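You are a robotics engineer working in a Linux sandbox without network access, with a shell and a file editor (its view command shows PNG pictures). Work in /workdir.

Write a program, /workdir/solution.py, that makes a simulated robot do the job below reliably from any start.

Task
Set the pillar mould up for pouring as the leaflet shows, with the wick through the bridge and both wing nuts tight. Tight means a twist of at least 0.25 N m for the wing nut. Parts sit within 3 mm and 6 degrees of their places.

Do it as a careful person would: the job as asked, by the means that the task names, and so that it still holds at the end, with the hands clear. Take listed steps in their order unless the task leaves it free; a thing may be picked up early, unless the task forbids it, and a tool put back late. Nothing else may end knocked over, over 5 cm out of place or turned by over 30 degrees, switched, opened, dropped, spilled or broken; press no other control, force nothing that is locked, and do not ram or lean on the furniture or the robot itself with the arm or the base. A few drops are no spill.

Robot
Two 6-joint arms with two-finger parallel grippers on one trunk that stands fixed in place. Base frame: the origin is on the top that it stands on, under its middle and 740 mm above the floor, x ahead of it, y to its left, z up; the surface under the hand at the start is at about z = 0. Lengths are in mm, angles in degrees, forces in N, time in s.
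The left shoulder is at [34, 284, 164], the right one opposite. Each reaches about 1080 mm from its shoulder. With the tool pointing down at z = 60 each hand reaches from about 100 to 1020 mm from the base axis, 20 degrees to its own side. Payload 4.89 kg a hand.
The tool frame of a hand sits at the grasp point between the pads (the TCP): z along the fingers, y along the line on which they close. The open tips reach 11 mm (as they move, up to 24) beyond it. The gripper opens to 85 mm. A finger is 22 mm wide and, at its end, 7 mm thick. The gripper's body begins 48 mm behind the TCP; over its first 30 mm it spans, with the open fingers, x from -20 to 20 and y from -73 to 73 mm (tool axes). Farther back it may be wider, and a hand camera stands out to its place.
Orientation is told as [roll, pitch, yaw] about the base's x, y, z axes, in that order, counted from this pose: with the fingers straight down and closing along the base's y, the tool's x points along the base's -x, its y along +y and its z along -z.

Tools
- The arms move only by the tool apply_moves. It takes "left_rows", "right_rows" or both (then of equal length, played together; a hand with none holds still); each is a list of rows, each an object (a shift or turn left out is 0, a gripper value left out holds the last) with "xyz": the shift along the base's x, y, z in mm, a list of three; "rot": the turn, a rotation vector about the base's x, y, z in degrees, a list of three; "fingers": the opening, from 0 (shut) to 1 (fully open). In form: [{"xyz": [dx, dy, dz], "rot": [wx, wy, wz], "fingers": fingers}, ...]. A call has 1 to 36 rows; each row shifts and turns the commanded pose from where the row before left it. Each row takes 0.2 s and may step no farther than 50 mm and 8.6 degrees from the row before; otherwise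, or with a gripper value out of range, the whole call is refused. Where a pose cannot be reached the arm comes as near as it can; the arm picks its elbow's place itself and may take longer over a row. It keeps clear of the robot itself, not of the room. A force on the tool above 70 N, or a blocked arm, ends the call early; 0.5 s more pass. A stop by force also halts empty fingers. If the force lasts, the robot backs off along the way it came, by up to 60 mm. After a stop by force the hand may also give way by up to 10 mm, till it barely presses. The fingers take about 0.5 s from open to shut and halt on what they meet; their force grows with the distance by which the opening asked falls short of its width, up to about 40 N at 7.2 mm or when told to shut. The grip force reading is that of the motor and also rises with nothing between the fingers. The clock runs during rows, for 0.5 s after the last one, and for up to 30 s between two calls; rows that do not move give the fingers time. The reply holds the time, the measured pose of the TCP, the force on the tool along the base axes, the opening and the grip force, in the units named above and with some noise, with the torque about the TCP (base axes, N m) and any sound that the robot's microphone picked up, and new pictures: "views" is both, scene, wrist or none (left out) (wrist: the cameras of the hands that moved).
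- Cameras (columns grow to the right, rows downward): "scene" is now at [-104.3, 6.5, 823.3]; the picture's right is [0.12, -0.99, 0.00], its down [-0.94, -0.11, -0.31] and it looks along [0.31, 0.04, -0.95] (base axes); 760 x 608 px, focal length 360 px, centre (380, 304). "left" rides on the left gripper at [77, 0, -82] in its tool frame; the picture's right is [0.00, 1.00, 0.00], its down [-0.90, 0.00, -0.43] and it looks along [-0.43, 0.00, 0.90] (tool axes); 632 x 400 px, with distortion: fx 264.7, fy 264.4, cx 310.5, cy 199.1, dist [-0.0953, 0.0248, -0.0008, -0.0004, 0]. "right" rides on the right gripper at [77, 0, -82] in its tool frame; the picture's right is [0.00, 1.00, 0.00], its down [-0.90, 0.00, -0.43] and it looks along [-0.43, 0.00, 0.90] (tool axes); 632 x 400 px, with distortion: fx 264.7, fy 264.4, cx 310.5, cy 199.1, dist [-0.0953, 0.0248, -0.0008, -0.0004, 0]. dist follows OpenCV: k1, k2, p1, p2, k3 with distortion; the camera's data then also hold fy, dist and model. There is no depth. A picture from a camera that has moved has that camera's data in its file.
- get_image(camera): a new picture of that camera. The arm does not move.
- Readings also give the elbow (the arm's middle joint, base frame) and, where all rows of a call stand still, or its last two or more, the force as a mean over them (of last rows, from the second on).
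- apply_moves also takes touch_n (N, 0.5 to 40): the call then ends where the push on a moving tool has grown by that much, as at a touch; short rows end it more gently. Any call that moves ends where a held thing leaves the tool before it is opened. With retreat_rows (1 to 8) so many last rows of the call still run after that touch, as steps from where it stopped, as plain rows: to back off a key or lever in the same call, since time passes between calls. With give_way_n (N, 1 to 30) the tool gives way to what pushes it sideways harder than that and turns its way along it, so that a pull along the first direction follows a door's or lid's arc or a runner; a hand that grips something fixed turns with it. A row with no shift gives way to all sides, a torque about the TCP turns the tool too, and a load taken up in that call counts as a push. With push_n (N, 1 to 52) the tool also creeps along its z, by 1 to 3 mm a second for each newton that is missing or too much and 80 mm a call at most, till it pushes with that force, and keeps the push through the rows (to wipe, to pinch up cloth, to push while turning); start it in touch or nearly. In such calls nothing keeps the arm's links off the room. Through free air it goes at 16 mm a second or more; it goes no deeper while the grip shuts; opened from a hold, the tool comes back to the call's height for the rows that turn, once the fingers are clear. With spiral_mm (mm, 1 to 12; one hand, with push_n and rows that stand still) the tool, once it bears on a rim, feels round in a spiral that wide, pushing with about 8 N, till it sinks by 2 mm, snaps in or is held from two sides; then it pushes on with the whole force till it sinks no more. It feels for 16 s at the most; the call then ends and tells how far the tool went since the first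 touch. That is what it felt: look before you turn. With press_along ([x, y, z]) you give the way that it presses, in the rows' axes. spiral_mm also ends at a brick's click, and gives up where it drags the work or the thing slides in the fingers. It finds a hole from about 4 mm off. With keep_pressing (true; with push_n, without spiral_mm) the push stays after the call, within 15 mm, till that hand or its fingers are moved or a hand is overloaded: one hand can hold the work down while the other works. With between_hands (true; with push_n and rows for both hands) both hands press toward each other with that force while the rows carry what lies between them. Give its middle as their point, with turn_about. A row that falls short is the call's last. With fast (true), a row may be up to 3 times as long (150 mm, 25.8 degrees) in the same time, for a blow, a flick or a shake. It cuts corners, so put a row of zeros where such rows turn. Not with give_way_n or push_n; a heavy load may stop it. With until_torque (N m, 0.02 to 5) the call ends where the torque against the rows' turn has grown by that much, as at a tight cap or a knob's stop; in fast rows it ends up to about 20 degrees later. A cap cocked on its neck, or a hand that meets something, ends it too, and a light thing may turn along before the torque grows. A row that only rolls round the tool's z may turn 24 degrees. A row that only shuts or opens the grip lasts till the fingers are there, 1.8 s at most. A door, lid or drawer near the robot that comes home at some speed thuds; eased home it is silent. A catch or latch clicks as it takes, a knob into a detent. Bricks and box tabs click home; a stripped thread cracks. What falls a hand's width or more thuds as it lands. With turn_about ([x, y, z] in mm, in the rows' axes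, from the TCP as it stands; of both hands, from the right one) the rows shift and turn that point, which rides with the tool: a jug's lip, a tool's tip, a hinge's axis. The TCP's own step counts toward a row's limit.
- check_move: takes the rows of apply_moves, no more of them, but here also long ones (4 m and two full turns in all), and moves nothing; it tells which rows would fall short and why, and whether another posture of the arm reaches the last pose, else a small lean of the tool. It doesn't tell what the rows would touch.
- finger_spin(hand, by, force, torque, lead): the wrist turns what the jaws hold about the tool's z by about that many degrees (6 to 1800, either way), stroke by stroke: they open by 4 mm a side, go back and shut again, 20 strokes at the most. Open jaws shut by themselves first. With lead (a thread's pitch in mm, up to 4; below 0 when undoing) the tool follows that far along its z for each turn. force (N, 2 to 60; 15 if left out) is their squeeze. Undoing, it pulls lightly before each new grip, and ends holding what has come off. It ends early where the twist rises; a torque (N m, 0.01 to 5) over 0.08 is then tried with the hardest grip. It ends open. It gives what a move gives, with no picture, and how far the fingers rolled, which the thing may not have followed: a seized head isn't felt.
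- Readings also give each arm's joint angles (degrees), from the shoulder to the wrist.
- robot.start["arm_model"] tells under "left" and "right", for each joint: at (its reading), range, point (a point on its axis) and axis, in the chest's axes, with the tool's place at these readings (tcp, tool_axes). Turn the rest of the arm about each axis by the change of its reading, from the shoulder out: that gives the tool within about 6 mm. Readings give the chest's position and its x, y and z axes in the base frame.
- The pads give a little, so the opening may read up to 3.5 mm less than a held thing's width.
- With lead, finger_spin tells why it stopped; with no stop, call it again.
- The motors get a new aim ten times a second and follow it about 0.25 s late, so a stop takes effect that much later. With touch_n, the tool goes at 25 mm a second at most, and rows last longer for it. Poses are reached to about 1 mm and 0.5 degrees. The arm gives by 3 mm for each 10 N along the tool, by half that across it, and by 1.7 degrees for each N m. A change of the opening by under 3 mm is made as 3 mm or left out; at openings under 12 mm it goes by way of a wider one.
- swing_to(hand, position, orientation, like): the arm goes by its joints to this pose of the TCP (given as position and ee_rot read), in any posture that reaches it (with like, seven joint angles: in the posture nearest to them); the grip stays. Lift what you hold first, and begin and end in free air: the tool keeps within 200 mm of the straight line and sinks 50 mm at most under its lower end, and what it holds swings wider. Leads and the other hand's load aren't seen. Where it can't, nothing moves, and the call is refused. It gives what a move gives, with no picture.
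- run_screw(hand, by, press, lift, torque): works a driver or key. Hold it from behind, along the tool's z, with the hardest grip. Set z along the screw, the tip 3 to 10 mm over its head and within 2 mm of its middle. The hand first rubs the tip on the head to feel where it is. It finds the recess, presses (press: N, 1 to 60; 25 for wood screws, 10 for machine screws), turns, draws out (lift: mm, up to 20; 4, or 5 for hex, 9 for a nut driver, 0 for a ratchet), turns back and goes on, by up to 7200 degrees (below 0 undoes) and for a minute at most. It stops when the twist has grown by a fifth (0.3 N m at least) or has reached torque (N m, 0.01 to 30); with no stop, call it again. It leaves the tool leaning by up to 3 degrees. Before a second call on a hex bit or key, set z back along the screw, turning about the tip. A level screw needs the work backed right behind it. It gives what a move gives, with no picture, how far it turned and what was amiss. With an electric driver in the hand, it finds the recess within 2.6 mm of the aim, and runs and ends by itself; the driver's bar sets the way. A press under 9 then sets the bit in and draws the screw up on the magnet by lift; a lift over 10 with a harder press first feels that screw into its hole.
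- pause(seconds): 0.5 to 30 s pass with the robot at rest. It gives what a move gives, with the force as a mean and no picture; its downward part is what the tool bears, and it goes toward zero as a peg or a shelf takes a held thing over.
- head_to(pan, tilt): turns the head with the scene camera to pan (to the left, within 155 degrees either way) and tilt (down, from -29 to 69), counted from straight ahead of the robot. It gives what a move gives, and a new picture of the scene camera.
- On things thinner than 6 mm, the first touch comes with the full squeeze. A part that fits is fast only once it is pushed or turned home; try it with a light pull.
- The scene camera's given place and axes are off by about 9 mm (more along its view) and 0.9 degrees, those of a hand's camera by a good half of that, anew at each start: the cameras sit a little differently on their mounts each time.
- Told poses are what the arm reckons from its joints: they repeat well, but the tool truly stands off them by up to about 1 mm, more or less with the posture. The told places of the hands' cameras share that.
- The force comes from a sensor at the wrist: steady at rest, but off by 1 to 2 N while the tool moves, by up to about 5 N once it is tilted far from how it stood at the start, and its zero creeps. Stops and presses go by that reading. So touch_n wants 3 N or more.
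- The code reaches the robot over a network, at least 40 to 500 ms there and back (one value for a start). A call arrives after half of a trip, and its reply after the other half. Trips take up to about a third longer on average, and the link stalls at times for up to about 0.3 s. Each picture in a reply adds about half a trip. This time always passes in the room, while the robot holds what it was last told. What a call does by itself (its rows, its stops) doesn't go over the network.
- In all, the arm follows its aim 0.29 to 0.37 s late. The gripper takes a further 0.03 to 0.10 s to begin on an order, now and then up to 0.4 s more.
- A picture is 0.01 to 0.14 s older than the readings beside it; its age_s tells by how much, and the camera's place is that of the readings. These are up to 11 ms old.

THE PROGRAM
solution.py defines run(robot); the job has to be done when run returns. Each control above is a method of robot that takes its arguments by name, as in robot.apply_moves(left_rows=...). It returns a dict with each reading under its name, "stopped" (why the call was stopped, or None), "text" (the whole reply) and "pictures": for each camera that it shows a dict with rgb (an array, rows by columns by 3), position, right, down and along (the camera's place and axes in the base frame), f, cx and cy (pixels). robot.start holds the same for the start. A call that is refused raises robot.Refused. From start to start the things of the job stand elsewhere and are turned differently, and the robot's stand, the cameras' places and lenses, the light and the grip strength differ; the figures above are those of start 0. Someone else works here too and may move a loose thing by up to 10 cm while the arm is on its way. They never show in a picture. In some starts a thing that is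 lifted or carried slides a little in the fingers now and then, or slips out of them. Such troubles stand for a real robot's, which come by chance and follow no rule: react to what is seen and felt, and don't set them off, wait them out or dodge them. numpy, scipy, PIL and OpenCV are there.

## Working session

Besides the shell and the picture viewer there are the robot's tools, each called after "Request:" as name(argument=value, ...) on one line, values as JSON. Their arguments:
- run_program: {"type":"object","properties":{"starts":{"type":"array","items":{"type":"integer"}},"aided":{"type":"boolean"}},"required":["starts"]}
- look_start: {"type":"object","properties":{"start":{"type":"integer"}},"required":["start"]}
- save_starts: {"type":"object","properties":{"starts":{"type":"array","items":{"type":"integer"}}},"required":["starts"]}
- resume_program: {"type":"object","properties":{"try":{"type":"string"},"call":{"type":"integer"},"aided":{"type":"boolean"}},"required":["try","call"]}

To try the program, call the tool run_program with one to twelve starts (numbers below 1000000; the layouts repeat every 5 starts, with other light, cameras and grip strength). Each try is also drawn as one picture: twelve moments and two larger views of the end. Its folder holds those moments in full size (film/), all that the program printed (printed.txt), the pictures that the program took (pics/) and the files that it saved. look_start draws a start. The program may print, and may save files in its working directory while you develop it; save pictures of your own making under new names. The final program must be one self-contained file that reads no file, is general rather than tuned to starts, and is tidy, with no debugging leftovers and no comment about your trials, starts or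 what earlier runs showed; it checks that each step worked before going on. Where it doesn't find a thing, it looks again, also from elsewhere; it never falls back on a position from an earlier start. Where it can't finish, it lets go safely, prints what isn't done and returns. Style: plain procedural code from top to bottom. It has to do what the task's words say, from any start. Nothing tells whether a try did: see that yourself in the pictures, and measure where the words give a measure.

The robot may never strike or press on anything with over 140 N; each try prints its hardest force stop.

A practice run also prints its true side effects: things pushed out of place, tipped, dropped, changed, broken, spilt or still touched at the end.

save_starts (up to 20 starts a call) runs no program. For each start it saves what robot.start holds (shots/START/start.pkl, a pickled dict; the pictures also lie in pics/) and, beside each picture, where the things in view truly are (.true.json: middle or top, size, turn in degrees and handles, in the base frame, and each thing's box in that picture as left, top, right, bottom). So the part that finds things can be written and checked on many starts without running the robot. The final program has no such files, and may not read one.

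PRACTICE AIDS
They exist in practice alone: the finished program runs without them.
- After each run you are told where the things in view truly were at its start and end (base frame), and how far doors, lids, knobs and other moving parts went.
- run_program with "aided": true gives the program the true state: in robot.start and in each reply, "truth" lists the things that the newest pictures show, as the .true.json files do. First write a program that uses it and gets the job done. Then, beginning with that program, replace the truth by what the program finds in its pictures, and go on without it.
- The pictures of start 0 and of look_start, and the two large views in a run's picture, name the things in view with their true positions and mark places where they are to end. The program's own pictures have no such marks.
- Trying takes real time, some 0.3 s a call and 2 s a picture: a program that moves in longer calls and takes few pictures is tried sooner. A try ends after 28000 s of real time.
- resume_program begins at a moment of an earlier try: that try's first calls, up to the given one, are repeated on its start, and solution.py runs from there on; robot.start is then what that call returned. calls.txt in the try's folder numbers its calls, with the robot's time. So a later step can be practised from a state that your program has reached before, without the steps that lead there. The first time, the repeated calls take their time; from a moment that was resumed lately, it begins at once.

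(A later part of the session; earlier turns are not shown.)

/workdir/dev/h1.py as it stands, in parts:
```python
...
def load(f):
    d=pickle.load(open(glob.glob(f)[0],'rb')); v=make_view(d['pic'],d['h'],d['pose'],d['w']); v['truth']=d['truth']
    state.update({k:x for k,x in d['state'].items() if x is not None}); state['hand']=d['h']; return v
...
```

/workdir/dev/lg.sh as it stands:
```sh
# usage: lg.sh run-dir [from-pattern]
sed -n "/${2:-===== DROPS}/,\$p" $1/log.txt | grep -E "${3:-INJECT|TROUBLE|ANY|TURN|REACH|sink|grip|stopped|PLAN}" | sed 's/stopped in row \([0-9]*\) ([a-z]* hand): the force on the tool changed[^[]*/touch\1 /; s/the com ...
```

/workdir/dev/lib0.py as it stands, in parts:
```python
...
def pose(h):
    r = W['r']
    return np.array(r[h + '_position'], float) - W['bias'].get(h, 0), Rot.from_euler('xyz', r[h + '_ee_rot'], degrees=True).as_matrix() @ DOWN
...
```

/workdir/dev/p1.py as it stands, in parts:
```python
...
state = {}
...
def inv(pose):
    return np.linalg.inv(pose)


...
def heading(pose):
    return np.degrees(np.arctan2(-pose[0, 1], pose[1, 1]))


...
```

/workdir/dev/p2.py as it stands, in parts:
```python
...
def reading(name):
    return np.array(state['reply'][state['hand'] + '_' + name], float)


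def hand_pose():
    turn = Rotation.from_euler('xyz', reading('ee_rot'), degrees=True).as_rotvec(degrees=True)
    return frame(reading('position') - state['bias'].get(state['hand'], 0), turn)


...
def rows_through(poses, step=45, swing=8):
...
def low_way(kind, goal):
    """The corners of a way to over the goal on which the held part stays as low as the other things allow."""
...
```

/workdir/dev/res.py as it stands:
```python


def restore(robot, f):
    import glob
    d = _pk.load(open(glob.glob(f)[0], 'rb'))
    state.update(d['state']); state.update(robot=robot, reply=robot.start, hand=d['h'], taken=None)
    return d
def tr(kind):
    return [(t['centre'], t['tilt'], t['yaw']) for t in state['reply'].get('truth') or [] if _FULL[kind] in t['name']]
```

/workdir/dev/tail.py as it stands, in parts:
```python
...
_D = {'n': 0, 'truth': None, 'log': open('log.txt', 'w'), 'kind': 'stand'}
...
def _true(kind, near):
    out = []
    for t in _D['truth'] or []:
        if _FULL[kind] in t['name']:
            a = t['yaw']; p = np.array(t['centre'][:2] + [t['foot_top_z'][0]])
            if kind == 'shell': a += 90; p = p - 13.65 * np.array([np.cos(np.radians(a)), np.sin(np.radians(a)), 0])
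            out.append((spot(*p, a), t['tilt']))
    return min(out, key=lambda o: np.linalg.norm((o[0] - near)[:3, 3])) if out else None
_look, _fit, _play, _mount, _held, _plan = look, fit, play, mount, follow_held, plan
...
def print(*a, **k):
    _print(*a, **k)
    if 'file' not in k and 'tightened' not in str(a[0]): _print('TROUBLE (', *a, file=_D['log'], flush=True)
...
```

```bash
cd /workdir/runs; sed -n '/===== bridge/,$p' 044_start107/log.txt | sed 's/stopped in row \([0-9]*\) ([a-z]* hand): the force on the tool changed[^[]*/touch\1 /; s/the commanded pose.*//' | cut -c1-190 | head -120
```

```text
===== bridge
LOOK 070_bridge_look_from t 594.7 [ 149.9 -229.7  290.4] yaw -90 w 85.3
   fit find bridge q 0.80 [ 186.3 -180.    20. ] moved [-1.  -0.1  0. ] [0. 0. 1.] err [-1.7 -0.   0. ] yaw 0 tilt 0
   fit find bridge q 0.44 [ 187.1 -196.8   20. ] moved [-2.2 -0.8  0. ] [0.  0.  1.3] err [ -0.9 -16.8   0. ] yaw 0 tilt 0
   fit find bridge q 0.42 [ 185.2 -161.1   20. ] moved [-0.4 -1.3  0. ] [0.  0.  1.1] err [-2.8 18.9  0. ] yaw 0 tilt 0
   fit find bridge q 0.64 [ 187.4 -181.    12. ] moved [-0.  -0.6  0. ] [0. 0. 1.] err [-0.6 -1.  -8. ] yaw 0 tilt 0
   fit find bridge q 0.36 [ 189.1 -199.4   12. ] moved [-1.1 -0.4  0. ] [ 0.   0.  -0.3] err [  1.1 -19.4  -8. ] yaw -1 tilt 0
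   fit find bridge q 0.41 [ 189.1 -181.9    0. ] moved [-0.6 -0.3  0. ] [0. 0. 1.] err [  1.1  -1.9 -20. ] yaw 0 tilt 0
   fit find bridge q 0.37 [ 190.8 -203.4    0. ] moved [-1.6 -0.1  0. ] [0.  0.  0.2] err [  2.8 -23.4 -20. ] yaw -1 tilt 0
   fit find bridge q 0.35 [ 188.9 -157.7    0. ] moved [-2.3  1.   0. ] [0.  0.  0.1] err [  0.9  22.3 -20. ] yaw -1 tilt 0
   fit find nut q 0.62 [  31.7 -228.7   12. ] moved [ 1.2 -0.3  0. ] [0.  0.  2.4] err [-0.3  0.3  0. ] yaw -1 tilt 0
   fit find nut q 0.56 [  27.5 -149.1   12. ] moved [-0.4 -0.   0. ] [0.  0.  3.7] err [-0.5 -0.1  0. ] yaw 1 tilt 0
   fit find nut q 0.60 [  27.7 -231.5    0. ] moved [-0.5  0.3  0. ] [ 0.   0.  -7.5] err [ -4.3  -2.5 -12. ] yaw -1 tilt 0
   fit find nut q 0.52 [  23.4 -149.2    0. ] moved [-0.3  0.4  0. ] [ 0.   0.  -7.1] err [ -4.6  -0.2 -12. ] yaw -0 tilt 0
LOOK 071_bridge_look_from t 602.1 [150.2  19.8 289.6] yaw -90 w 85.3
   PLAN bridge yaw -87 lean [0. 0. 0.] gap 42
LOOK 072_bridge_pick t 606.4 [ 227.1 -203.2  175.3] yaw -87 w 39.9
LOOK 073_bridge_pick t 609.3 [ 188.3 -179.9   80.4] yaw -88 w 39.9
   fit <genexpr> bridge q 0.76 [ 186.6 -180.    20. ] moved [-0.1 -1.3  0. ] [0.  0.  1.2] err [-1.4  0.   0. ] yaw 0 tilt 0
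   fit <genexpr> bridge q 0.52 [ 187. -181.   12.] moved [-0.5  0.7  0. ] [0.  0.  1.2] err [-1. -1. -8.] yaw 0 tilt 0
   fit <genexpr> bridge q 0.22 [ 187.3 -179.8    0. ] moved [-0.3 -0.5  0. ] [ 0.   0.  -1.1] err [ -0.7   0.2 -20. ] yaw -2 tilt 0
   fit refit bridge q 0.90 [ 186.5 -180.2   20. ] moved [ 0.2 -0.   0. ] [ 0.  0. -0.] err [-1.5 -0.2  0. ] yaw 0 tilt 0
   come_down 6 ok [ 187.2 -180.    57.5] yaw -87 F [ 0.2 -0.1  0.3] Tz 0.00 w 39.9 
   sink 12 ok [ 187.  -180.7   45.6] yaw -87 F [ 0.1 -0.3 -0.2] Tz 0.01 w 39.9 
LOOK 074_bridge_pick t 617.8 [ 187.  -180.7   45.5] yaw -87 w 39.9
   fit refit bridge q 0.74 [ 186.7 -180.1   20. ] moved [-0.1  0.2  0. ] [ 0.   0.  -0.1] err [-1.3 -0.1  0. ] yaw 0 tilt 0
   grip 3 ok [ 186.2 -179.8   45.4] yaw -87 F [0.3 0.  0.1] Tz 0.01 w 18.1 
LOOK 075_bridge_pick t 625.9 [ 186.2 -179.8   45.4] yaw -87 w 18.1
   fit pick bridge q 0.56 [ 186.1 -180.2   20. ] moved [ 0.1 -0.1 -0. ] [-0.   0.  -0.1] err [-0.9 -0.2 -0. ] yaw 0 tilt 0
   WAY bridge ground 20 [28, 28, 28, 28, 28, 28, 28, 28, 28, 44, 87, 104, 139, 151, 160, 160, 160]
   bring 26 ok [147.5  25.6 186.1] yaw -90 F [ 0.4 -0.1 -0.6] Tz 0.01 w 18.1 
LOOK 076_bridge_put t 646.5 [147.5  25.5 185.9] yaw -90 w 18.1
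   fit follow_held bridge q 0.66 [147.6  25.1 158.5] moved [ 0.   0.2 -2. ] [ 0.  -0.1 -0. ] err [-0.4  0.1 -0.5] yaw 0 tilt 0
   fit follow_held bridge q 0.66 [147.6  24.9 158.3] moved [0.1 0.2 0.3] [ 0.  -0.2 -0. ] err [-0.4 -0.1 -0.7] yaw 0 tilt 0
   fit follow_held bridge q 0.68 [147.6  24.8 158. ] moved [0.3 0.2 2.5] [ 0.  -0.4 -0. ] err [-0.4 -0.2 -1. ] yaw 0 tilt 0
   fit follow_held bridge q 0.33 [147.9  26.4 159.5] moved [-0.3  0.5 -1.1] [ 0.  -0.4 -0. ] err [-0.1  1.4  0.5] yaw 0 tilt 0
   fit follow_held bridge q 0.64 [147.6  25.  158.4] moved [-1.1  0.2 -2. ] [-0.   6.6  0. ] err [-0.4 -0.  -0.6] yaw 0 tilt 0
   HELD bridge [  0.5   0.1 -27.4] [-0.  -0.3 -0. ] true [  0.5   0.5 -26.9] yaw -0 tilt 0
   fit follow_stand stand q 0.89 [147.1  25.6   0. ] moved [-0.1  0.2  0. ] [ 0.  0. -0.] err [-0.9  0.6  0. ] yaw 0 tilt 0
   fit follow_stand stand q 0.89 [147.1  25.8   0. ] moved [-0.3  0.2  0. ] [ 0.  0. -0.] err [-0.9  0.8  0. ] yaw 0 tilt 0
LOOK 077_bridge_put t 650.0 [147.4  25.3 176.6] yaw -90 w 18.1
   fit follow_held bridge q 0.66 [147.5  25.1 149. ] moved [-0.   0.  -0.2] [ 0.  -0.2 -0. ] err [-0.5  0.1  0. ] yaw 0 tilt 0
   fit follow_held bridge q 0.63 [147.5  25.  148.8] moved [0.1 0.  2.1] [ 0.  -0.3 -0. ] err [-0.5  0.  -0.2] yaw 0 tilt 0
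   fit follow_held bridge q 0.41 [147.5  25.5 145.6] moved [-0.4 -0.   1.5] [-0.   2.9  0. ] err [-0.5  0.5 -3.4] yaw 0 tilt 0
   fit follow_held bridge q 0.66 [147.5  25.1 149.1] moved [ 1.1  0.  -0.1] [ 0. -7. -0.] err [-0.5  0.1  0.1] yaw 0 tilt 0
   fit follow_held bridge q 0.50 [147.3  23.9 150.1] moved [ 0.2 -0.1  0.9] [-0.  2.  0.] err [-0.7 -1.1  1.1] yaw 0 tilt 0
   HELD bridge [  0.5   0.1 -27.6] [-0.  -0.5 -0. ] true [  0.6   0.6 -27.6] yaw -0 tilt 0
   fit follow_stand stand q 0.87 [146.9  25.6   0. ] moved [-0.  -0.2  0. ] [ 0.   0.  -0.1] err [-1.1  0.6  0. ] yaw 0 tilt 0
   fit follow_stand stand q 0.87 [146.9  25.6   0. ] moved [-0.  -0.2  0. ] [ 0.   0.  -0.1] err [-1.1  0.6  0. ] yaw 0 tilt 0
   sink 32 touch32 [147.2  25.4 147.9] yaw -90 F [ 0.5  0.2 -0.3] Tz 0.01 w 18.1 
   grip 3 ok [147.2  25.4 147.9] yaw -90 F [ 0.2  0.1 -0.1] Tz 0.01 w 39.9 
LOOK 078_bridge_seated t 668.0 [147.2  25.7 200.5] yaw -90 w 39.9
   fit follow_stand stand q 0.80 [146.9  25.4   0. ] moved [0.1 0.  0. ] [0.  0.  0.1] err [-1.1  0.4  0. ] yaw 0 tilt 0
   fit follow_stand stand q 0.80 [146.9  25.4   0. ] moved [0.1 0.  0. ] [0.  0.  0.1] err [-1.1  0.4  0. ] yaw 0 tilt 0
   fit seated bridge q 0.73 [147.   24.2 121. ] moved [1.2 0.1 0. ] [ 0.   0.  -0.2] err [-1.  -0.8  0. ] yaw 0 tilt 0
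===== nut
LOOK 079_nut_look_from t 671.7 [ 150.1 -229.9  289.9] yaw -90 w 85.3
   fit find nut q 0.55 [  27.3 -148.5   12. ] moved [ 0.5 -0.2  0. ] [0.  0.  4.4] err [-0.7  0.5  0. ] yaw 1 tilt 0
   fit find nut q 0.57 [  31.5 -228.1   12. ] moved [ 0.6 -0.5  0. ] [0. 0. 2.] err [-0.5  0.9  0. ] yaw -1 tilt 0
   fit find nut q 0.60 [  27.6 -230.9    0. ] moved [0.4 0.  0. ] [ 0.   0.  -7.2] err [ -4.4  -1.9 -12. ] yaw -0 tilt 0
   fit find nut q 0.54 [  23.2 -148.6    0. ] moved [ 0.6 -1.3  0. ] [0.  0.  3.8] err [ -4.8   0.4 -12. ] yaw 1 tilt 0
LOOK 080_nut_look_from t 676.3 [150.   19.7 289.4] yaw -90 w 85.3
   PLAN nut yaw -86 lean [0. 5. 0.] gap 45
LOOK 081_nut_pick t 680.8 [  69.  -169.9  173.3] yaw -86 w 35.7
LOOK 082_nut_pick t 683.4 [  27.4 -148.7   73.7] yaw -90 w 35.7
   fit <genexpr> nut q 0.60 [  26.9 -148.5   12. ] moved [-0.  -0.4  0. ] [0.  0.  3.2] err [-1.1  0.5  0. ] yaw 0 tilt 0
   fit <genexpr> nut q 0.27 [  25.2 -151.1    0. ] moved [1.1 0.9 0. ] [ 0.   0.  -6.1] err [ -2.8  -2.1 -12. ] yaw -9 tilt 0
   fit refit nut q 0.70 [  26.8 -148.5   12. ] moved [-0.  -0.1  0. ] [0.  0.  0.3] err [-1.2  0.5  0. ] yaw 0 tilt 0
   come_down 6 ok [  26.2 -147.9   49.8] yaw -86 F [-0.3  0.2  0.3] Tz 0.02 w 35.7 
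   sink 12 ok [  26.2 -147.7   38.4] yaw -86 F [-0.1  0.4  0.2] Tz 0.01 w 35.7 
LOOK 083_nut_pick t 691.6 [  26.2 -147.6   38.5] yaw -86 w 35.7
   fit refit nut q 0.67 [  26.7 -148.5   12. ] moved [ 0.  -0.1  0. ] [ 0.   0.  -0.1] err [-1.3  0.5  0. ] yaw 0 tilt 0
   grip 3 ok [  26.3 -148.7   38.4] yaw -87 F [ 0.1 -0.1  0. ] Tz 0.02 w 16.0 
LOOK 084_nut_pick t 699.8 [  26.3 -148.7   38.4] yaw -87 w 16.0
   fit pick nut q 0.41 [  26.3 -148.5   12. ] moved [-0.1  0.1  0. ] [-0. -0. -0.] err [-0.7  0.5  0. ] yaw 0 tilt 0
   WAY nut ground 20 [53, 47, 29, 29, 29, 29, 29, 29, 29, 29, 46, 59, 61, 145, 160, 161]
   bring 47 ok [147.  -30.2 185.4] yaw 63 F [ 0.1 -0.4 -0.4] Tz 0.00 w 4.0 
LOOK 085_nut_put t 724.3 [146.9 -30.3 185.4] yaw 63 w 4.0
   fit follow_held nut q 0.00 [146.9 -30.6 159. ] moved [-0.  0.  0.] [ 0. -0.  0.] err [ 2.9  6.4 16. ] yaw 0 tilt 3
   fit follow_held nut q 0.00 [146.8 -30.9 156.5] moved [-0.  0. -0.] [ 0. -0.  0.] err [ 2.8  6.1 13.5] yaw 0 tilt 3
   fit follow_held nut q 0.00 [146.7 -31.1 154. ] moved [ 0.  0. -0.] [ 0. -0.  0.] err [ 2.7  5.9 11. ] yaw 0 tilt 3
   fit follow_held nut q 0.00 [146.4 -31.5 159.2] moved [ 0. -0.  0.] [-0.  0.  0.] err [ 2.4  5.5 16.2] yaw 0 tilt 3
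   fit follow_held nut q 0.00 [147.3 -29.8 159. ] moved [0. 0. 0.] [0. 0. 0.] err [ 3.3  7.2 16. ] yaw 0 tilt 3
   HELD nut [  2.1   0.1 -26.3] [ 0.2 -5.  -0. ] true [ -3.4  -0.1 -42.9] yaw -0 tilt 3
   fit follow_stand stand q 0.86 [147.3  25.7   0. ] moved [-0.2  0.3  0. ] [0.  0.  0.1] err [-0.7  0.7  0. ] yaw 0 tilt 0
   fit follow_stand stand q 0.86 [147.3  25.8   0. ] moved [-0.4  0.3  0. ] [0.  0.  0.1] err [-0.7  0.8  0. ] yaw 0 tilt 0
   go 5 touch3 [148.  -29.5 184.3] yaw 63 F [ 0.6 -0.1  0.3] Tz 0.01 w 4.0 
TROUBLE ( nut: the arm was stopped on its way: touch3 
   WAY nut ground 20 [161, 160, 145, 58, 58, 29, 29, 29, 29, 29, 29, 29, 29, 29, 54, 54]
   bring 45 ok [  27.6 -148.8   79.2] yaw -87 F [ 0.5  0.7 -0.3] Tz 0.00 w 4.0 
   sink 45 touch20 [  27.8 -149.2   63. ] yaw -87 F [0.3 0.5 0.4] Tz 0.03 w 4.0 
   grip 3 ok [  27.8 -149.2   63. ] yaw -87 F [0.  0.3 0. ] Tz 0.03 w 35.9 
LOOK 086_nut_seated t 763.2 [147.6 -30.4 200.4] yaw -87 w 35.9
   fit follow_stand stand q 0.73 [147.   25.3   0. ] moved [ 0.3 -0.2  0. ] [ 0.   0.  -0.1] err [-1.   0.3  0. ] yaw 0 tilt 0
   fit follow_stand stand q 0.73 [147.   25.3   0. ] moved [ 0.4 -0.2  0. ] [ 0.   0.  -0.1] err [-1.   0.3  0. ] yaw 0 tilt 0
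LOOK 087_nut_seated t 769.2 [147.5 -30.3 199.5] yaw -107 w 35.9
   fit follow_stand stand q 0.76 [147.2  25.5   0. ] moved [-0.1  0.1  0. ] [0.  0.  0.2] err [-0.8  0.5  0. ] yaw 0 tilt 0
   fit follow_stand stand q 0.76 [147.2  25.5   0. ] moved [-0.1  0.1  0. ] [0.  0.  0.2] err [-0.8  0.5  0. ] yaw 0 tilt 0
LOOK 088_nut_seated t 776.6 [147.6 -30.7 199.7] yaw -7 w 35.9
   fit follow_stand stand q 0.73 [146.9  25.2   0. ] moved [ 0.3 -0.3  0. ] [ 0.   0.  -0.3] err [-1.1  0.2  0. ] yaw 0 tilt 0
   fit follow_stand stand q 0.73 [146.8  25.2   0. ] moved [ 0.3 -0.4  0. ] [ 0.   0.  -0.3] err [-1.2  0.2  0. ] yaw 0 tilt 0
LOOK 089_nut_look_from t 782.1 [ 149.3 -229.7  289.5] yaw -90 w 85.3
   CHANGES [(389, [51.0, -141.0])] [([52.0, -142.0, 20.0], 90), ([32.0, -229.0, 22.0], 0)]
LOOK 090_nut_look_from t 785.6 [150.4  19.5 289.7] yaw -90 w 85.3
   CHANGES [(122, [50.0, -142.0])] [([52.0, -142.0, 20.0], 90), ([32.0, -229.0, 22.0], 0)]
LOOK 091_nut_look_from t 791.3 [  89.8 -141.1  200.4] yaw -0 w 85.3
LOOK 092_nut_find_dropped t 794.1 [  90.3 -101.5  190. ] yaw 50 w 85.3
LOOK 093_nut_find_dropped t 796.8 [  79.2 -210.7  199.4] yaw 0 w 85.3
LOOK 094_nut_find_dropped t 799.4 [ 100.8 -191.5  240.1] yaw -45 w 85.3
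   ANY nut at [  50.8 -141.4] q 0.38 [  51.5 -142.5   20.1] tilt 89 xz 0.29 [([52.0, -142.0, 20.0], 90), ([32.0, -229.0, 22.0], 0)]
TROUBLE ( nut: it lies tilted by 89 degrees; setting it right
   TURN ([59.0, -140.0, 37.0], -165, -15) ([89.0, -141.0, 41.0], -165, 40)
   come_down 26 ok [  59.3 -141.    45.5] yaw -165 F [ 0.5 -0.2 -0.2] Tz 0.00 w 54.4 
   sink 13 touch13 [  59.3 -140.4   34.4] yaw -165 F [ 0.7 -0.6  0. ] Tz -0.02 w 54.4 
   grip 3 ok [  59.6 -140.3   38.6] yaw -165 F [ 0.  -0.1  2.7] Tz -0.02 w 15.5 
   sink 35 touch27 [  89.2 -141.3   37.9] yaw -165 F [ 0.   1.9 -0.9] Tz -0.19 w 15.5 
   grip 3 ok [  89.2 -141.3   37.8] yaw -165 F [ 0.1  1.8 -1.6] Tz -0.18 w 54.4 
LOOK 095_nut_look_from t 860.1 [ 151.3 -230.6  289.4] yaw -90 w 85.3
   CHANGES [(261, [82.0, -142.0])] [([83.0, -142.0, 22.0], 0), ([32.0, -229.0, 22.0], 0)]
LOOK 096_nut_look_from t 863.5 [149.4  19.6 289.2] yaw -90 w 85.3
```

```bash
cd /workdir/runs; cat > ../dev/sh.sh <<'E'
# usage: sh.sh run from-pattern [n]
sed -n "/$2/,\$p" $1/log.txt | grep -vE "fit (find|follow_held|follow_stand|<gen|refit|calib)" | sed 's/stopped in row \([0-9]*\) ([a-z]* hand): the force on the tool changed[^[]*/touch\1 /; s/the commanded pose.*//' | cut -c1-170 | head -${3:-70}
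E
sh ../dev/sh.sh 044_start107 "096_nut" 75
```

```text
LOOK 096_nut_look_from t 863.5 [149.4  19.6 289.2] yaw -90 w 85.3
   CHANGES [(108, [82.0, -143.0])] [([83.0, -142.0, 22.0], 0), ([32.0, -229.0, 22.0], 0)]
LOOK 097_nut_look_from t 869.3 [ 101.9 -142.4  199.8] yaw 0 w 85.3
LOOK 098_nut_find_dropped t 872.0 [ 101.2 -101.6  189.8] yaw 50 w 85.3
LOOK 099_nut_find_dropped t 874.8 [  91.5 -212.1  200.2] yaw 0 w 85.3
LOOK 100_nut_find_dropped t 877.3 [ 111.3 -191.9  240.2] yaw -45 w 85.3
LOOK 101_nut_look_from t 881.2 [ 150.4 -229.3  290.1] yaw -90 w 85.3
   PLAN nut yaw -165 lean [0. 0. 0.] gap 30
LOOK 102_nut_pick t 887.5 [  66.8 -187.7  175.2] yaw -165 w 36.3
LOOK 103_nut_pick t 890.2 [  81.6 -142.    73.2] yaw -160 w 36.3
   come_down 6 ok [  82.4 -141.    49.6] yaw -166 F [ 0.1  0.2 -0.5] Tz 0.00 w 36.3 
   sink 12 ok [  82.7 -141.4   38.3] yaw -166 F [ 0.5  0.3 -0.5] Tz 0.00 w 36.3 
LOOK 104_nut_pick t 898.4 [  82.7 -141.4   38.4] yaw -166 w 36.3
   grip 3 ok [  82.7 -141.3   38.2] yaw -166 F [ 0.1  0.2 -0.3] Tz -0.01 w 16.0 
LOOK 105_nut_pick t 906.7 [  82.7 -141.3   38.2] yaw -166 w 16.0
   fit pick nut q 0.65 [  82.1 -141.5   12. ] moved [ 0.4  0.3 -0. ] [-0.   0.   1.2] err [-0.9  0.5  0. ] yaw 1 tilt 1
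   WAY nut ground 20 [28, 28, 28, 28, 28, 28, 28, 28, 28, 28, 28, 28, 28, 44, 54, 107, 160, 160, 160]
   bring 54 ok [147.1 -31.5 185.4] yaw 62 F [ 0.   0.1 -0.8] Tz 0.00 w 4.0 
LOOK 106_nut_put t 930.9 [147.1 -31.5 185.4] yaw 61 w 4.0
   HELD nut [  0.4   0.3 -26.2] [0.5 0.3 0. ] true [  0.8  -0.3 -42.4] yaw 180 tilt 1
   go 5 touch4 [146.9 -31.1 178.8] yaw 61 F [-0.1  0.6  0.1] Tz 0.01 w 4.0 
TROUBLE ( nut: the arm was stopped on its way: touch4 
   WAY nut ground 20 [160, 160, 145, 54, 41, 28, 28, 28, 28, 28, 28, 28, 28, 28, 28, 28, 28, 28, 28]
   bring 57 touch2 [146.8 -31.  179.2] yaw 61 F [-0.1  0.8 -1. ] Tz 0.00 w 4.0 
TROUBLE ( nut: the arm was stopped on its way: touch2 
   WAY nut ground 20 [160, 160, 145, 54, 41, 28, 28, 28, 28, 28, 28, 28, 28, 28, 28, 28, 28, 28, 28]
   bring 56 ok [  82.9 -141.3   54.3] yaw -166 F [-0.2  0.2 -0.3] Tz -0.01 w 4.0 
   sink 20 touch3 [  83.1 -141.3   54.2] yaw -166 F [-0.4  0.2  0.1] Tz -0.02 w 4.0 
   grip 3 ok [  83.1 -141.3   54.2] yaw -166 F [-0.4  0.2 -0.4] Tz -0.01 w 35.9 
LOOK 107_nut_seated t 971.4 [148.  -30.8 200.1] yaw -166 w 35.9
LOOK 108_nut_seated t 977.6 [147.  -30.5 199.9] yaw -107 w 35.9
LOOK 109_nut_seated t 985.2 [147.1 -30.8 200. ] yaw -7 w 35.9
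LOOK 110_nut_look_from t 990.9 [ 149.7 -230.1  289.3] yaw -90 w 85.3
   CHANGES [(262, [82.0, -141.0])] [([83.0, -141.0, 22.0], 0), ([32.0, -229.0, 22.0], 0)]
LOOK 111_nut_look_from t 994.3 [150.3  19.8 289.6] yaw -90 w 85.3
   CHANGES [(98, [82.0, -142.0])] [([83.0, -141.0, 22.0], 0), ([32.0, -229.0, 22.0], 0)]
LOOK 112_nut_look_from t 1000.2 [ 103.1 -141.3  200.5] yaw 0 w 85.3
LOOK 113_nut_find_dropped t 1002.9 [ 102.  -100.1  189.6] yaw 50 w 85.3
LOOK 114_nut_find_dropped t 1005.6 [  92.3 -210.7  200.1] yaw 0 w 85.3
LOOK 115_nut_find_dropped t 1008.2 [ 111.8 -191.4  240.7] yaw -45 w 85.3
TROUBLE ( nut: it lies tilted by 0 degrees; setting it right
   TURN ([83.0, -142.0, 41.0], -76, 5) ([99.0, -140.0, 41.0], -76, 5)
   come_down 26 ok [  82.5 -142.3   48.9] yaw -76 F [-0.2  0.7  0. ] Tz 0.00 w 54.4 
   sink 12 ok [  82.5 -142.3   36.8] yaw -76 F [-0.1  0.5  0. ] Tz 0.01 w 54.4 
   grip 3 ok [  82.8 -142.4   39.7] yaw -75 F [-0.4  0.4 -0.2] Tz -0.02 w 36.8 
   sink 35 touch24 [  98.2 -139.8   39.7] yaw -75 F [0.3 0.3 0.3] Tz 0.02 w 36.8 
   grip 3 ok [  98.2 -139.8   39.6] yaw -75 F [0.3 0.3 0.1] Tz 0.00 w 53.5 
LOOK 116_nut_look_from t 1052.5 [ 149.8 -230.4  289.7] yaw -90 w 85.3
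   CHANGES [(267, [98.0, -138.0])] [([99.0, -139.0, 22.0], 0), ([32.0, -229.0, 22.0], 0)]
LOOK 117_nut_look_from t 1055.9 [149.7  19.7 289.6] yaw -90 w 85.3
   CHANGES [(93, [98.0, -140.0])] [([99.0, -139.0, 22.0], 0), ([32.0, -229.0, 22.0], 0)]
LOOK 118_nut_look_from t 1061.6 [ 118.9 -139.   199.8] yaw 0 w 85.3
LOOK 119_nut_find_dropped t 1064.3 [117.9 -97.8 190.1] yaw 50 w 85.3
LOOK 120_nut_find_dropped t 1067.0 [ 108.4 -208.8  199.4] yaw 0 w 85.3
LOOK 121_nut_find_dropped t 1069.6 [ 127.8 -188.5  240.8] yaw -45 w 85.3
LOOK 122_nut_look_from t 1073.8 [ 150.2 -229.2  289.7] yaw -90 w 85.3
   PLAN nut yaw -166 lean [0. 0. 0.] gap 30
LOOK 123_nut_pick t 1080.0 [  82.7 -183.1  175.6] yaw -165 w 36.3
LOOK 124_nut_pick t 1082.7 [  97.4 -139.2   72.3] yaw -160 w 36.3
   come_down 6 ok [  98.2 -137.3   49.7] yaw -166 F [-0.1  0.4 -0.4] Tz 0.00 w 36.3 
   sink 12 ok [  98.2 -137.1   37.8] yaw -166 F [ 0.   0.3 -0.5] Tz -0.02 w 36.3 
LOOK 125_nut_pick t 1090.9 [  98.2 -137.1   37.9] yaw -166 w 36.3
   grip 3 ok [  98.2 -138.9   38. ] yaw -166 F [0.  0.9 0.3] Tz 0.00 w 16.0 
LOOK 126_nut_pick t 1099.1 [  98.2 -138.9   38. ] yaw -166 w 16.0
   fit pick nut q 0.71 [  98.5 -138.8   12. ] moved [-0.1 -0.  -0. ] [-0.  -0.   0.8] err [-0.5  0.2  0. ] yaw 0 tilt 0
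   WAY nut ground 20 [28, 28, 28, 28, 28, 28, 28, 28, 28, 28, 28, 28, 28, 28, 54, 54, 145, 160, 160]
   bring 56 ok [147.4 -30.4 185.2] yaw 62 F [-0.4  0.1 -0.4] Tz -0.02 w 4.0 
LOOK 127_nut_put t 1122.7 [147.4 -30.5 185.2] yaw 62 w 4.0
   HELD nut [ -0.3  -0.  -26. ] [-0.1 -0.  -0. ] true [  0.3  -1.6 -42.2] yaw -179 tilt 2
   go 5 touch5 [147.1 -31.  178.3] yaw 62 F [-0.5  0.1  0.7] Tz -0.02 w 4.0 
TROUBLE ( nut: the arm was stopped on its way: touch5 
   WAY nut ground 20 [160, 160, 120, 54, 41, 28, 28, 28, 28, 28, 28, 28, 28, 28, 28, 28, 28, 28, 28]
   bring 55 touch2 [146.8 -31.  178.5] yaw 62 F [-1.3 -1.6 -1.6] Tz 0.03 w 4.0 
TROUBLE ( nut: the arm was stopped on its way: touch2 
   WAY nut ground 20 [160, 160, 120, 54, 41, 28, 28, 28, 28, 28, 28, 28, 28, 28, 28, 28, 28, 28, 28]
```

```bash
cd /workdir/runs; for s in 100 101 102 103 104 105 106 107 108 109; do echo -n "$s: "; grep -E "HELD" 044_start$s/log.txt | python -c "
import sys,re
G={'seal':33,'wick':107,'shell':104,'band':25,'collar':23,'bridge':25.5,'nut':26}
out=[]
for l in sys.stdin:
    k=l.split()[1]; m=re.search(r'true \[([^\]]*)\].*tilt (\d+)',l)
    if m: out.append('%s%.0f/%s'%(k[:2],-float(m.group(1).split()[2])-G[k],m.group(2)))
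print(' '.join(out[::1]))"; done; sh ../dev/sh.sh 044_start106 "===== bridge" 75
```

```text
100: se1/0 se1/1 se7/11 se0/0 wi-1/0 wi-1/0 sh1/1 sh-0/0 sh1/1 sh1/0 ba1/0 ba1/1 co1/0 co1/0 br0/0 br0/0 nu-0/0 nu1/2 nu0/0 nu1/3
101: se2/0 se2/1 wi1/0 wi0/1 sh-1/0 sh-0/0 sh0/1 sh1/1 ba-1/0 ba-1/0 co-0/0 co-1/0 br-0/0 br-1/0 nu1/0 nu2/3 nu-0/0 nu-0/0
102: se1/0 se1/1 wi0/0 wi0/0 sh1/0 sh0/0 sh0/0 sh0/0 ba-0/0 ba0/0 co-0/0 co0/1 br1/0 br1/0 nu-0/1 nu0/1 nu-1/0 nu0/0
103: se0/0 se-0/0 wi-0/0 wi-0/0 sh1/0 sh0/0 sh1/0 sh0/0 ba-0/0 ba1/0 co1/0 co-0/0 br1/0 br1/0 nu-1/1 nu-0/1 nu-0/0 nu-0/0
104: se0/0 se1/0 se0/0 wi0/0 wi-0/0 sh1/0 sh1/0 sh1/0 sh0/0 ba0/0 ba1/0 co0/0 co0/1 br-1/0 br-0/0 nu-0/1 nu-0/1 nu-0/1 nu-0/1
105: se1/0 se1/0 wi1/0 wi0/0 sh0/0 sh1/0 sh0/0 sh0/1 ba0/0 ba1/0 co2/0 co2/0 br1/0 br0/0 nu-0/1 nu-1/1 nu-1/1 nu-0/1
106: se0/0 se0/0 wi0/0 wi0/0 sh0/0 sh0/0 sh-0/0 sh-0/0 ba1/0 ba0/1 co7/0 co8/1 br-0/0 br-0/0 br-1/0 nu3/0 nu4/4 nu4/0 nu-0/1 nu-0/1
107: se1/0 se1/1 se7/9 se0/0 wi0/0 wi0/1 sh-0/0 sh-1/0 sh4/1 sh5/1 ba0/0 ba-0/0 co-0/0 co-0/0 br1/0 br2/0 nu17/3 nu16/1 nu16/2
108: se0/0 se0/0 wi-0/0 wi0/0 sh-0/0 sh-0/0 sh1/0 sh0/0 ba0/0 ba-0/0 co-0/0 co-0/0 br-0/0 br0/0 nu-0/1 nu0/3 nu-1/1 nu-1/1
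109: se1/0 se1/1 wi1/0 wi1/0 sh0/0 sh0/0 sh-0/1 sh1/1 ba1/0 ba1/0 co1/0 co1/0 br-0/0 br-0/0 nu0/0 nu0/1 nu0/1 nu1/1
===== bridge
LOOK 082_bridge_look_from t 622.1 [ 150.8 -229.6  290.4] yaw -90 w 85.1
LOOK 083_bridge_look_from t 629.4 [150.1  20.  289.5] yaw -90 w 85.1
   PLAN bridge yaw -84 lean [0. 0. 0.] gap 66
LOOK 084_bridge_pick t 633.5 [ 239.4 -241.3  175.1] yaw -84 w 40.9
LOOK 085_bridge_pick t 636.3 [ 197.3 -220.3   80.7] yaw -84 w 40.9
   come_down 6 ok [ 196.7 -221.    57.4] yaw -84 F [0.1 0.8 0.7] Tz -0.03 w 40.9 
   sink 12 ok [ 196.4 -221.    45.5] yaw -84 F [-0.2  0.6  0.6] Tz -0.04 w 40.9 
LOOK 086_bridge_pick t 644.2 [ 196.4 -221.    45.6] yaw -84 w 40.9
   grip 3 ok [ 197.1 -221.9   45.5] yaw -84 F [0.1 1.1 0.5] Tz -0.03 w 18.0 
LOOK 087_bridge_pick t 651.6 [ 197.1 -221.9   45.5] yaw -84 w 18.0
   fit pick bridge q 0.57 [ 197.2 -220.8   20. ] moved [-0.2  0.2  0. ] [ 0.   0.  -0.1] err [1.2 0.2 0. ] yaw 0 tilt 0
   WAY bridge ground 20 [28, 28, 28, 28, 28, 28, 28, 28, 28, 28, 60, 65, 99, 137, 150, 160, 160]
   bring 31 ok [202.5   6.4 185.5] yaw -57 F [ 0.   0.2 -0.9] Tz -0.03 w 18.0 
LOOK 088_bridge_put t 672.1 [202.6   6.4 185.4] yaw -57 w 18.0
   HELD bridge [ -0.9   0.4 -25.8] [-0.1 -0.1  0. ] true [ -1.4  -0.9 -25.4] yaw -0 tilt 0
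LOOK 089_bridge_follow_stand t 676.8 [229.5  -0.  289.2] yaw -0 w 18.0
LOOK 090_bridge_follow_stand t 680.2 [250.1 -50.1 330.2] yaw 20 w 18.0
LOOK 091_bridge_follow_stand t 684.4 [200.3  50.1 290. ] yaw -25 w 18.0
TROUBLE ( bridge: the stand was not found
   WAY bridge ground 20 [160, 160, 158, 156, 139, 99, 99, 88, 71, 54, 28, 28, 28, 28, 28, 28, 28, 28, 28, 28, 28]
   bring 43 ok [ 197.5 -222.3   54.2] yaw -84 F [-0.1  0.6 -0.1] Tz -0.04 w 18.0 
   sink 13 touch11 [ 197.6 -222.5   45.4] yaw -84 F [-0.6  0.6  1.1] Tz -0.05 w 18.0 
   grip 3 ok [ 197.6 -222.6   45.4] yaw -84 F [-0.2  0.6  0.6] Tz -0.05 w 40.0 
LOOK 092_bridge_seated t 725.2 [203.4   6.1 199.5] yaw -84 w 40.0
LOOK 093_bridge_seated t 729.3 [202.8   7.6 200. ] yaw -107 w 40.0
LOOK 094_bridge_seated t 735.2 [202.8   7.7 200.5] yaw -7 w 40.0
LOOK 095_bridge_look_from t 739.8 [ 150.7 -230.4  289.3] yaw -90 w 85.1
   CHANGES [] [([197.0, -221.0, 24.0], 0)]
LOOK 096_bridge_look_from t 743.0 [150.4  19.2 289.6] yaw -90 w 85.1
   CHANGES [] [([197.0, -221.0, 24.0], 0)]
LOOK 097_bridge_look_from t 746.4 [ 149.5 -229.1  290.3] yaw -90 w 85.1
   PLAN bridge yaw -84 lean [0. 0. 0.] gap 67
LOOK 098_bridge_pick t 753.2 [ 241.1 -241.8  175.1] yaw -84 w 39.6
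LOOK 099_bridge_pick t 755.9 [ 198.1 -221.6   80.4] yaw -84 w 39.6
   come_down 6 ok [ 198.  -221.    57.3] yaw -84 F [-0.3  0.8  0.4] Tz -0.05 w 39.6 
   sink 12 ok [ 198.  -220.7   45.4] yaw -84 F [-0.2  0.3  0.5] Tz -0.06 w 39.6 
LOOK 100_bridge_pick t 763.7 [ 198.  -220.7   45.5] yaw -84 w 39.6
   grip 3 ok [ 198.  -220.7   45.4] yaw -84 F [-0.2  0.3  0.3] Tz -0.05 w 18.0 
LOOK 101_bridge_pick t 771.3 [ 198.  -220.7   45.4] yaw -84 w 18.0
   fit pick bridge q 0.62 [ 198.5 -221.    20. ] moved [-0.3  0.5 -0. ] [ 0.  -0.  -0.1] err [ 1.5 -0.  -0. ] yaw -0 tilt 0
   WAY bridge ground 20 [28, 28, 28, 28, 28, 28, 28, 28, 28, 28, 50, 72, 100, 138, 151, 160, 160]
   bring 30 ok [202.1   7.1 186.2] yaw -58 F [-0.5  0.2 -0.5] Tz -0.06 w 18.0 
LOOK 102_bridge_put t 791.9 [202.2   7.  186.1] yaw -58 w 18.0
   HELD bridge [  0.6   0.5 -25.5] [0.2 0.2 0. ] true [ -0.2  -0.1 -25.1] yaw -0 tilt 0
LOOK 103_bridge_put t 795.1 [202.1   6.8 173.8] yaw -57 w 18.0
   HELD bridge [  0.5   0.6 -25.2] [0.2 0.2 0. ] true [ -0.3   0.1 -24.8] yaw 0 tilt 0
   sink 32 touch32 [201.9   6.9 146.1] yaw -57 F [-0.8  0.8  1.6] Tz -0.05 w 18.0 
   grip 3 ok [201.9   6.9 146.1] yaw -57 F [-0.6  0.4  0.6] Tz -0.05 w 40.0 
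LOOK 104_bridge_seated t 811.7 [202.6   7.1 199.8] yaw -57 w 40.0
   fit seated bridge q 0.80 [202.7   6.1 119. ] moved [ 0.6 -0.8 -2. ] [0.  0.  0.1] err [ 1.7  0.1 -2. ] yaw 0 tilt 0
===== nut
LOOK 105_nut_look_from t 815.2 [ 149.4 -230.1  290.4] yaw -90 w 85.1
LOOK 106_nut_look_from t 819.4 [150.6  20.2 289.8] yaw -90 w 85.1
   PLAN nut yaw -84 lean [0. 0. 0.] gap 44
LOOK 107_nut_pick t 823.5 [  74.1 -220.   175.8] yaw -84 w 36.4
LOOK 108_nut_pick t 825.9 [  35.5 -199.    72.2] yaw -80 w 36.4
   come_down 6 ok [  36.3 -198.4   50.5] yaw -84 F [-0.1  0.6  0.8] Tz -0.05 w 36.4 
   sink 12 ok [  36.3 -198.6   38.4] yaw -84 F [-0.3  0.5  0.6] Tz -0.05 w 36.4 
LOOK 109_nut_pick t 833.8 [  36.3 -198.5   38.5] yaw -84 w 36.4
   grip 3 ok [  36.5 -198.6   38.3] yaw -83 F [-0.4  0.4  0.7] Tz -0.07 w 16.0 
LOOK 110_nut_pick t 841.1 [  36.5 -198.6   38.3] yaw -83 w 16.0
   fit pick nut q 0.38 [  36.4 -198.6   12. ] moved [ 0.1 -0.1 -0. ] [-0.  -0.  -0.1] err [ 1.4 -0.6 -0. ] yaw -1 tilt 1
   WAY nut ground 20 [51, 28, 28, 28, 28, 28, 28, 28, 28, 28, 28, 28, 28, 28, 28, 54, 107, 158, 160, 160]
   bring 50 stopped in row 33 (left hand): the held thing left the tool; the comma [ 147.1 -112.9   54.2] yaw 49 F [-0.4  0.2  0.3] Tz -0.03 w 0.0 
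TROUBLE ( nut: the arm was stopped on its way: stopped in row 33 (left hand): the held thing left the tool; 
LOOK 111_nut_seated t 862.4 [233.5 -40.4 200.4] yaw 49 w 0.0
LOOK 112_nut_seated t 870.8 [233.8 -40.2 199.8] yaw -107 w 0.0
LOOK 113_nut_seated t 878.8 [233.9 -40.2 200.3] yaw -7 w 0.0
LOOK 114_nut_look_from t 884.5 [ 148.6 -229.9  289.9] yaw -90 w 85.1
   CHANGES [(213, [144.0, -117.0])] [([141.0, -116.0, 10.0], 0), ([43.0, -278.0, 22.0], 0)]
LOOK 115_nut_look_from t 887.9 [149.9  19.6 289.5] yaw -90 w 85.1
   CHANGES [(122, [142.0, -111.0])] [([141.0, -116.0, 10.0], 0), ([43.0, -278.0, 22.0], 0)]
LOOK 116_nut_look_from t 892.9 [ 163.7 -116.4  199.8] yaw -0 w 85.1
LOOK 117_nut_find_dropped t 895.4 [163.3 -76.8 190.2] yaw 50 w 85.1
```

```bash
cd /workdir/runs; python - <<'E'
import pickle,cv2,glob,numpy as np
ims=[]
for n in ('084','085','105','106'):
    d=pickle.load(open(glob.glob(f'044_start107/{n}_*.pkl')[0],'rb')); ims.append(cv2.resize(np.asarray(d['pic']['rgb'])[150:330,220:400,::-1],None,fx=2,fy=2,interpolation=cv2.INTER_CUBIC))
cv2.imwrite('/tmp/a.png',np.hstack(ims))
E
```

```text
(no output)
```

View /tmp/a.png

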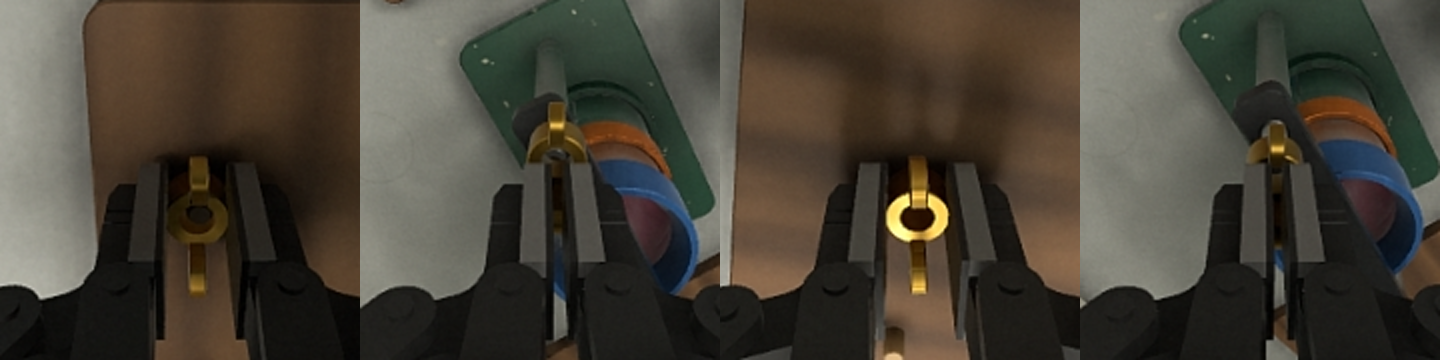

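```bash
cd /workdir/dev; grep " 906.7 s" ../runs/044_start107/calls.txt; cat > /tmp/x.py <<'E'
def run(robot):
    d = restore(robot, '/workdir/runs/044_start107/106_*.pkl'); state.update(bumps=[], taken=None)
    goal = d['pose']
    way = low_way('nut', goal)
    rows = [row for row in rows_through(way, 22) if np.linalg.norm([*row['xyz'], *row.get('rot', [])]) > 0.5]
    print(len(rows), reading('finger_force'))
    for i in range(0, len(rows), 4):
        ok = _play(rows[i:i+4], touch_n=10, views='wrist')
        _D['truth'] = state['reply']['truth']; t = _true('nut', hand_pose())
        print(i, ok, state['reply']['t'], hand_pose()[:3, 3], round(heading(hand_pose())), reading('gripper_width'), reading('finger_force'), reading('wrist_force'), (inv(hand_pose()) @ t[0])[:3, 3], t[1])
E
cat p1.py p2.py tail.py res.py /tmp/x.py > ../solution.py
```

```text
343 906.7 s apply_moves
```

Request:
resume_program(try="044_start107", call=343, aided=true)

```text
start 107: the program ran to its end; ended at 940 s after 14 calls; force stops 0; side effects: mould nut is still touched; picture: runs/045_start107/film.png
truly, at the start (base frame, mm): mould stand middle [148.0, 25.0, 71.0], turned -90.0 degrees; pink mould seal middle [89.0, 267.0, 23.0], turned -81.0 degrees; long wick middle [102.0, 184.0, 66.0], turned -81.0 degrees; mould shell middle [183.0, 287.0, 57.0], turned -81.0 degrees; mould shell middle [196.0, 200.0, 57.0], turned -81.0 degrees; orange clamp band middle [99.0, -139.0, 20.0], turned -87.0 degrees; blue pouring collar middle [104.0, -231.0, 23.0], turned -87.0 degrees; wick bridge middle [188.0, -180.0, 24.0], turned -87.0 degrees; wing nut middle [28.0, -149.0, 22.0], turned -87.0 degrees; wing nut middle [32.0, -229.0, 22.0], turned -87.0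 degrees; pillar mould leaflet middle [483.0, -77.0, 133.0], turned -82.0 degrees
truly, at the end (base frame, mm): mould stand middle [148.0, 25.0, 71.0], turned -90.0 degrees; pink mould seal middle [148.0, 25.0, 25.0], turned -92.0 degrees; mould shell middle [134.0, 25.0, 62.0], turned 91.0 degrees; mould shell middle [162.0, 26.0, 62.0], turned -88.0 degrees; orange clamp band middle [148.0, 25.0, 69.0], turned -134.0 degrees; blue pouring collar middle [148.0, 25.0, 110.0], turned -132.0 degrees; wick bridge middle [148.0, 25.0, 125.0], turned -90.0 degrees; wing nut middle [149.0, -31.0, 154.0], turned -118.0 degrees; wing nut middle [32.0, -229.0, 22.0], turned -87.0 degrees; collar board middle [110.0, -184.0, 11.0], turned -87.0 degrees; shell board middle [146.0, 237.0, 7.0], turned -81.0 degrees; pillar mould leaflet middle [483.0, -77.0, 133.0], turned -82.0 degrees
54 36.9
0 True 910.3 [  72.7 -152.1   53.9] -146 16.0 36.6 [ 0.6  0.5 -0.9] [  0.2   1.1 -25.9] 1
4 True 912.0 [  72.6 -151.9   53.5] -120 16.0 37.1 [ 0.4  0.3 -1. ] [  0.7   1.1 -26.5] 1
8 True 913.7 [  72.6 -151.8   54.1] -96 4.0 33.3 [-0.1  0.4 -0.4] [  0.1   0.7 -42.1] 3
12 True 915.5 [  72.6 -151.8   54.1] -72 4.0 33.1 [ 0.1  0.3 -0.6] [  1.1   0.3 -42.1] 3
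16 True 917.2 [  72.7 -152.    54.1] -48 4.0 32.6 [ 0.3  0.2 -0.5] [  1.5   0.6 -42.1] 3
20 True 918.9 [  72.8 -152.    54.1] -24 4.0 33.0 [ 0.3  0.3 -0.7] [  1.4  -0.2 -42.1] 2
24 True 920.6 [  78.1 -147.1   54.2] -2 4.0 33.1 [ 0.  -0.2 -0.6] [  1.8  -0.6 -42.2] 2
28 True 922.4 [  78.3 -147.1   54.2] 28 4.0 33.4 [ 0.3  0.6 -0.5] [  1.4  -0.5 -42.2] 2
32 True 924.1 [  80.1 -145.1   54.3] 51 4.0 32.8 [ 0.2  0.6 -0.6] [  1.   -1.2 -42.3] 2
36 True 926.9 [ 103.2 -111.7   54.3] 62 4.0 33.2 [ 0.1  0.  -0.1] [  0.4  -1.6 -42.3] 2
40 True 930.1 [113.2 -81.3  79.5] 62 4.0 33.0 [ 0.3  0.  -0.8] [  1.   -1.3 -42.5] 2
44 True 933.8 [113.2 -66.4 132.6] 62 4.0 32.7 [ 0.3  0.2 -0.8] [  1.   -1.3 -42.6] 2
48 True 937.6 [127.9 -51.8 185.9] 62 4.0 33.1 [ 0.   0.5 -0.9] [  1.1  -0.5 -41.9] 2
52 True 939.7 [147.1 -31.3 185.5] 62 4.0 32.5 [-0.4  0.1 -0.8] [  1.1  -1.4 -42.5] 2
```

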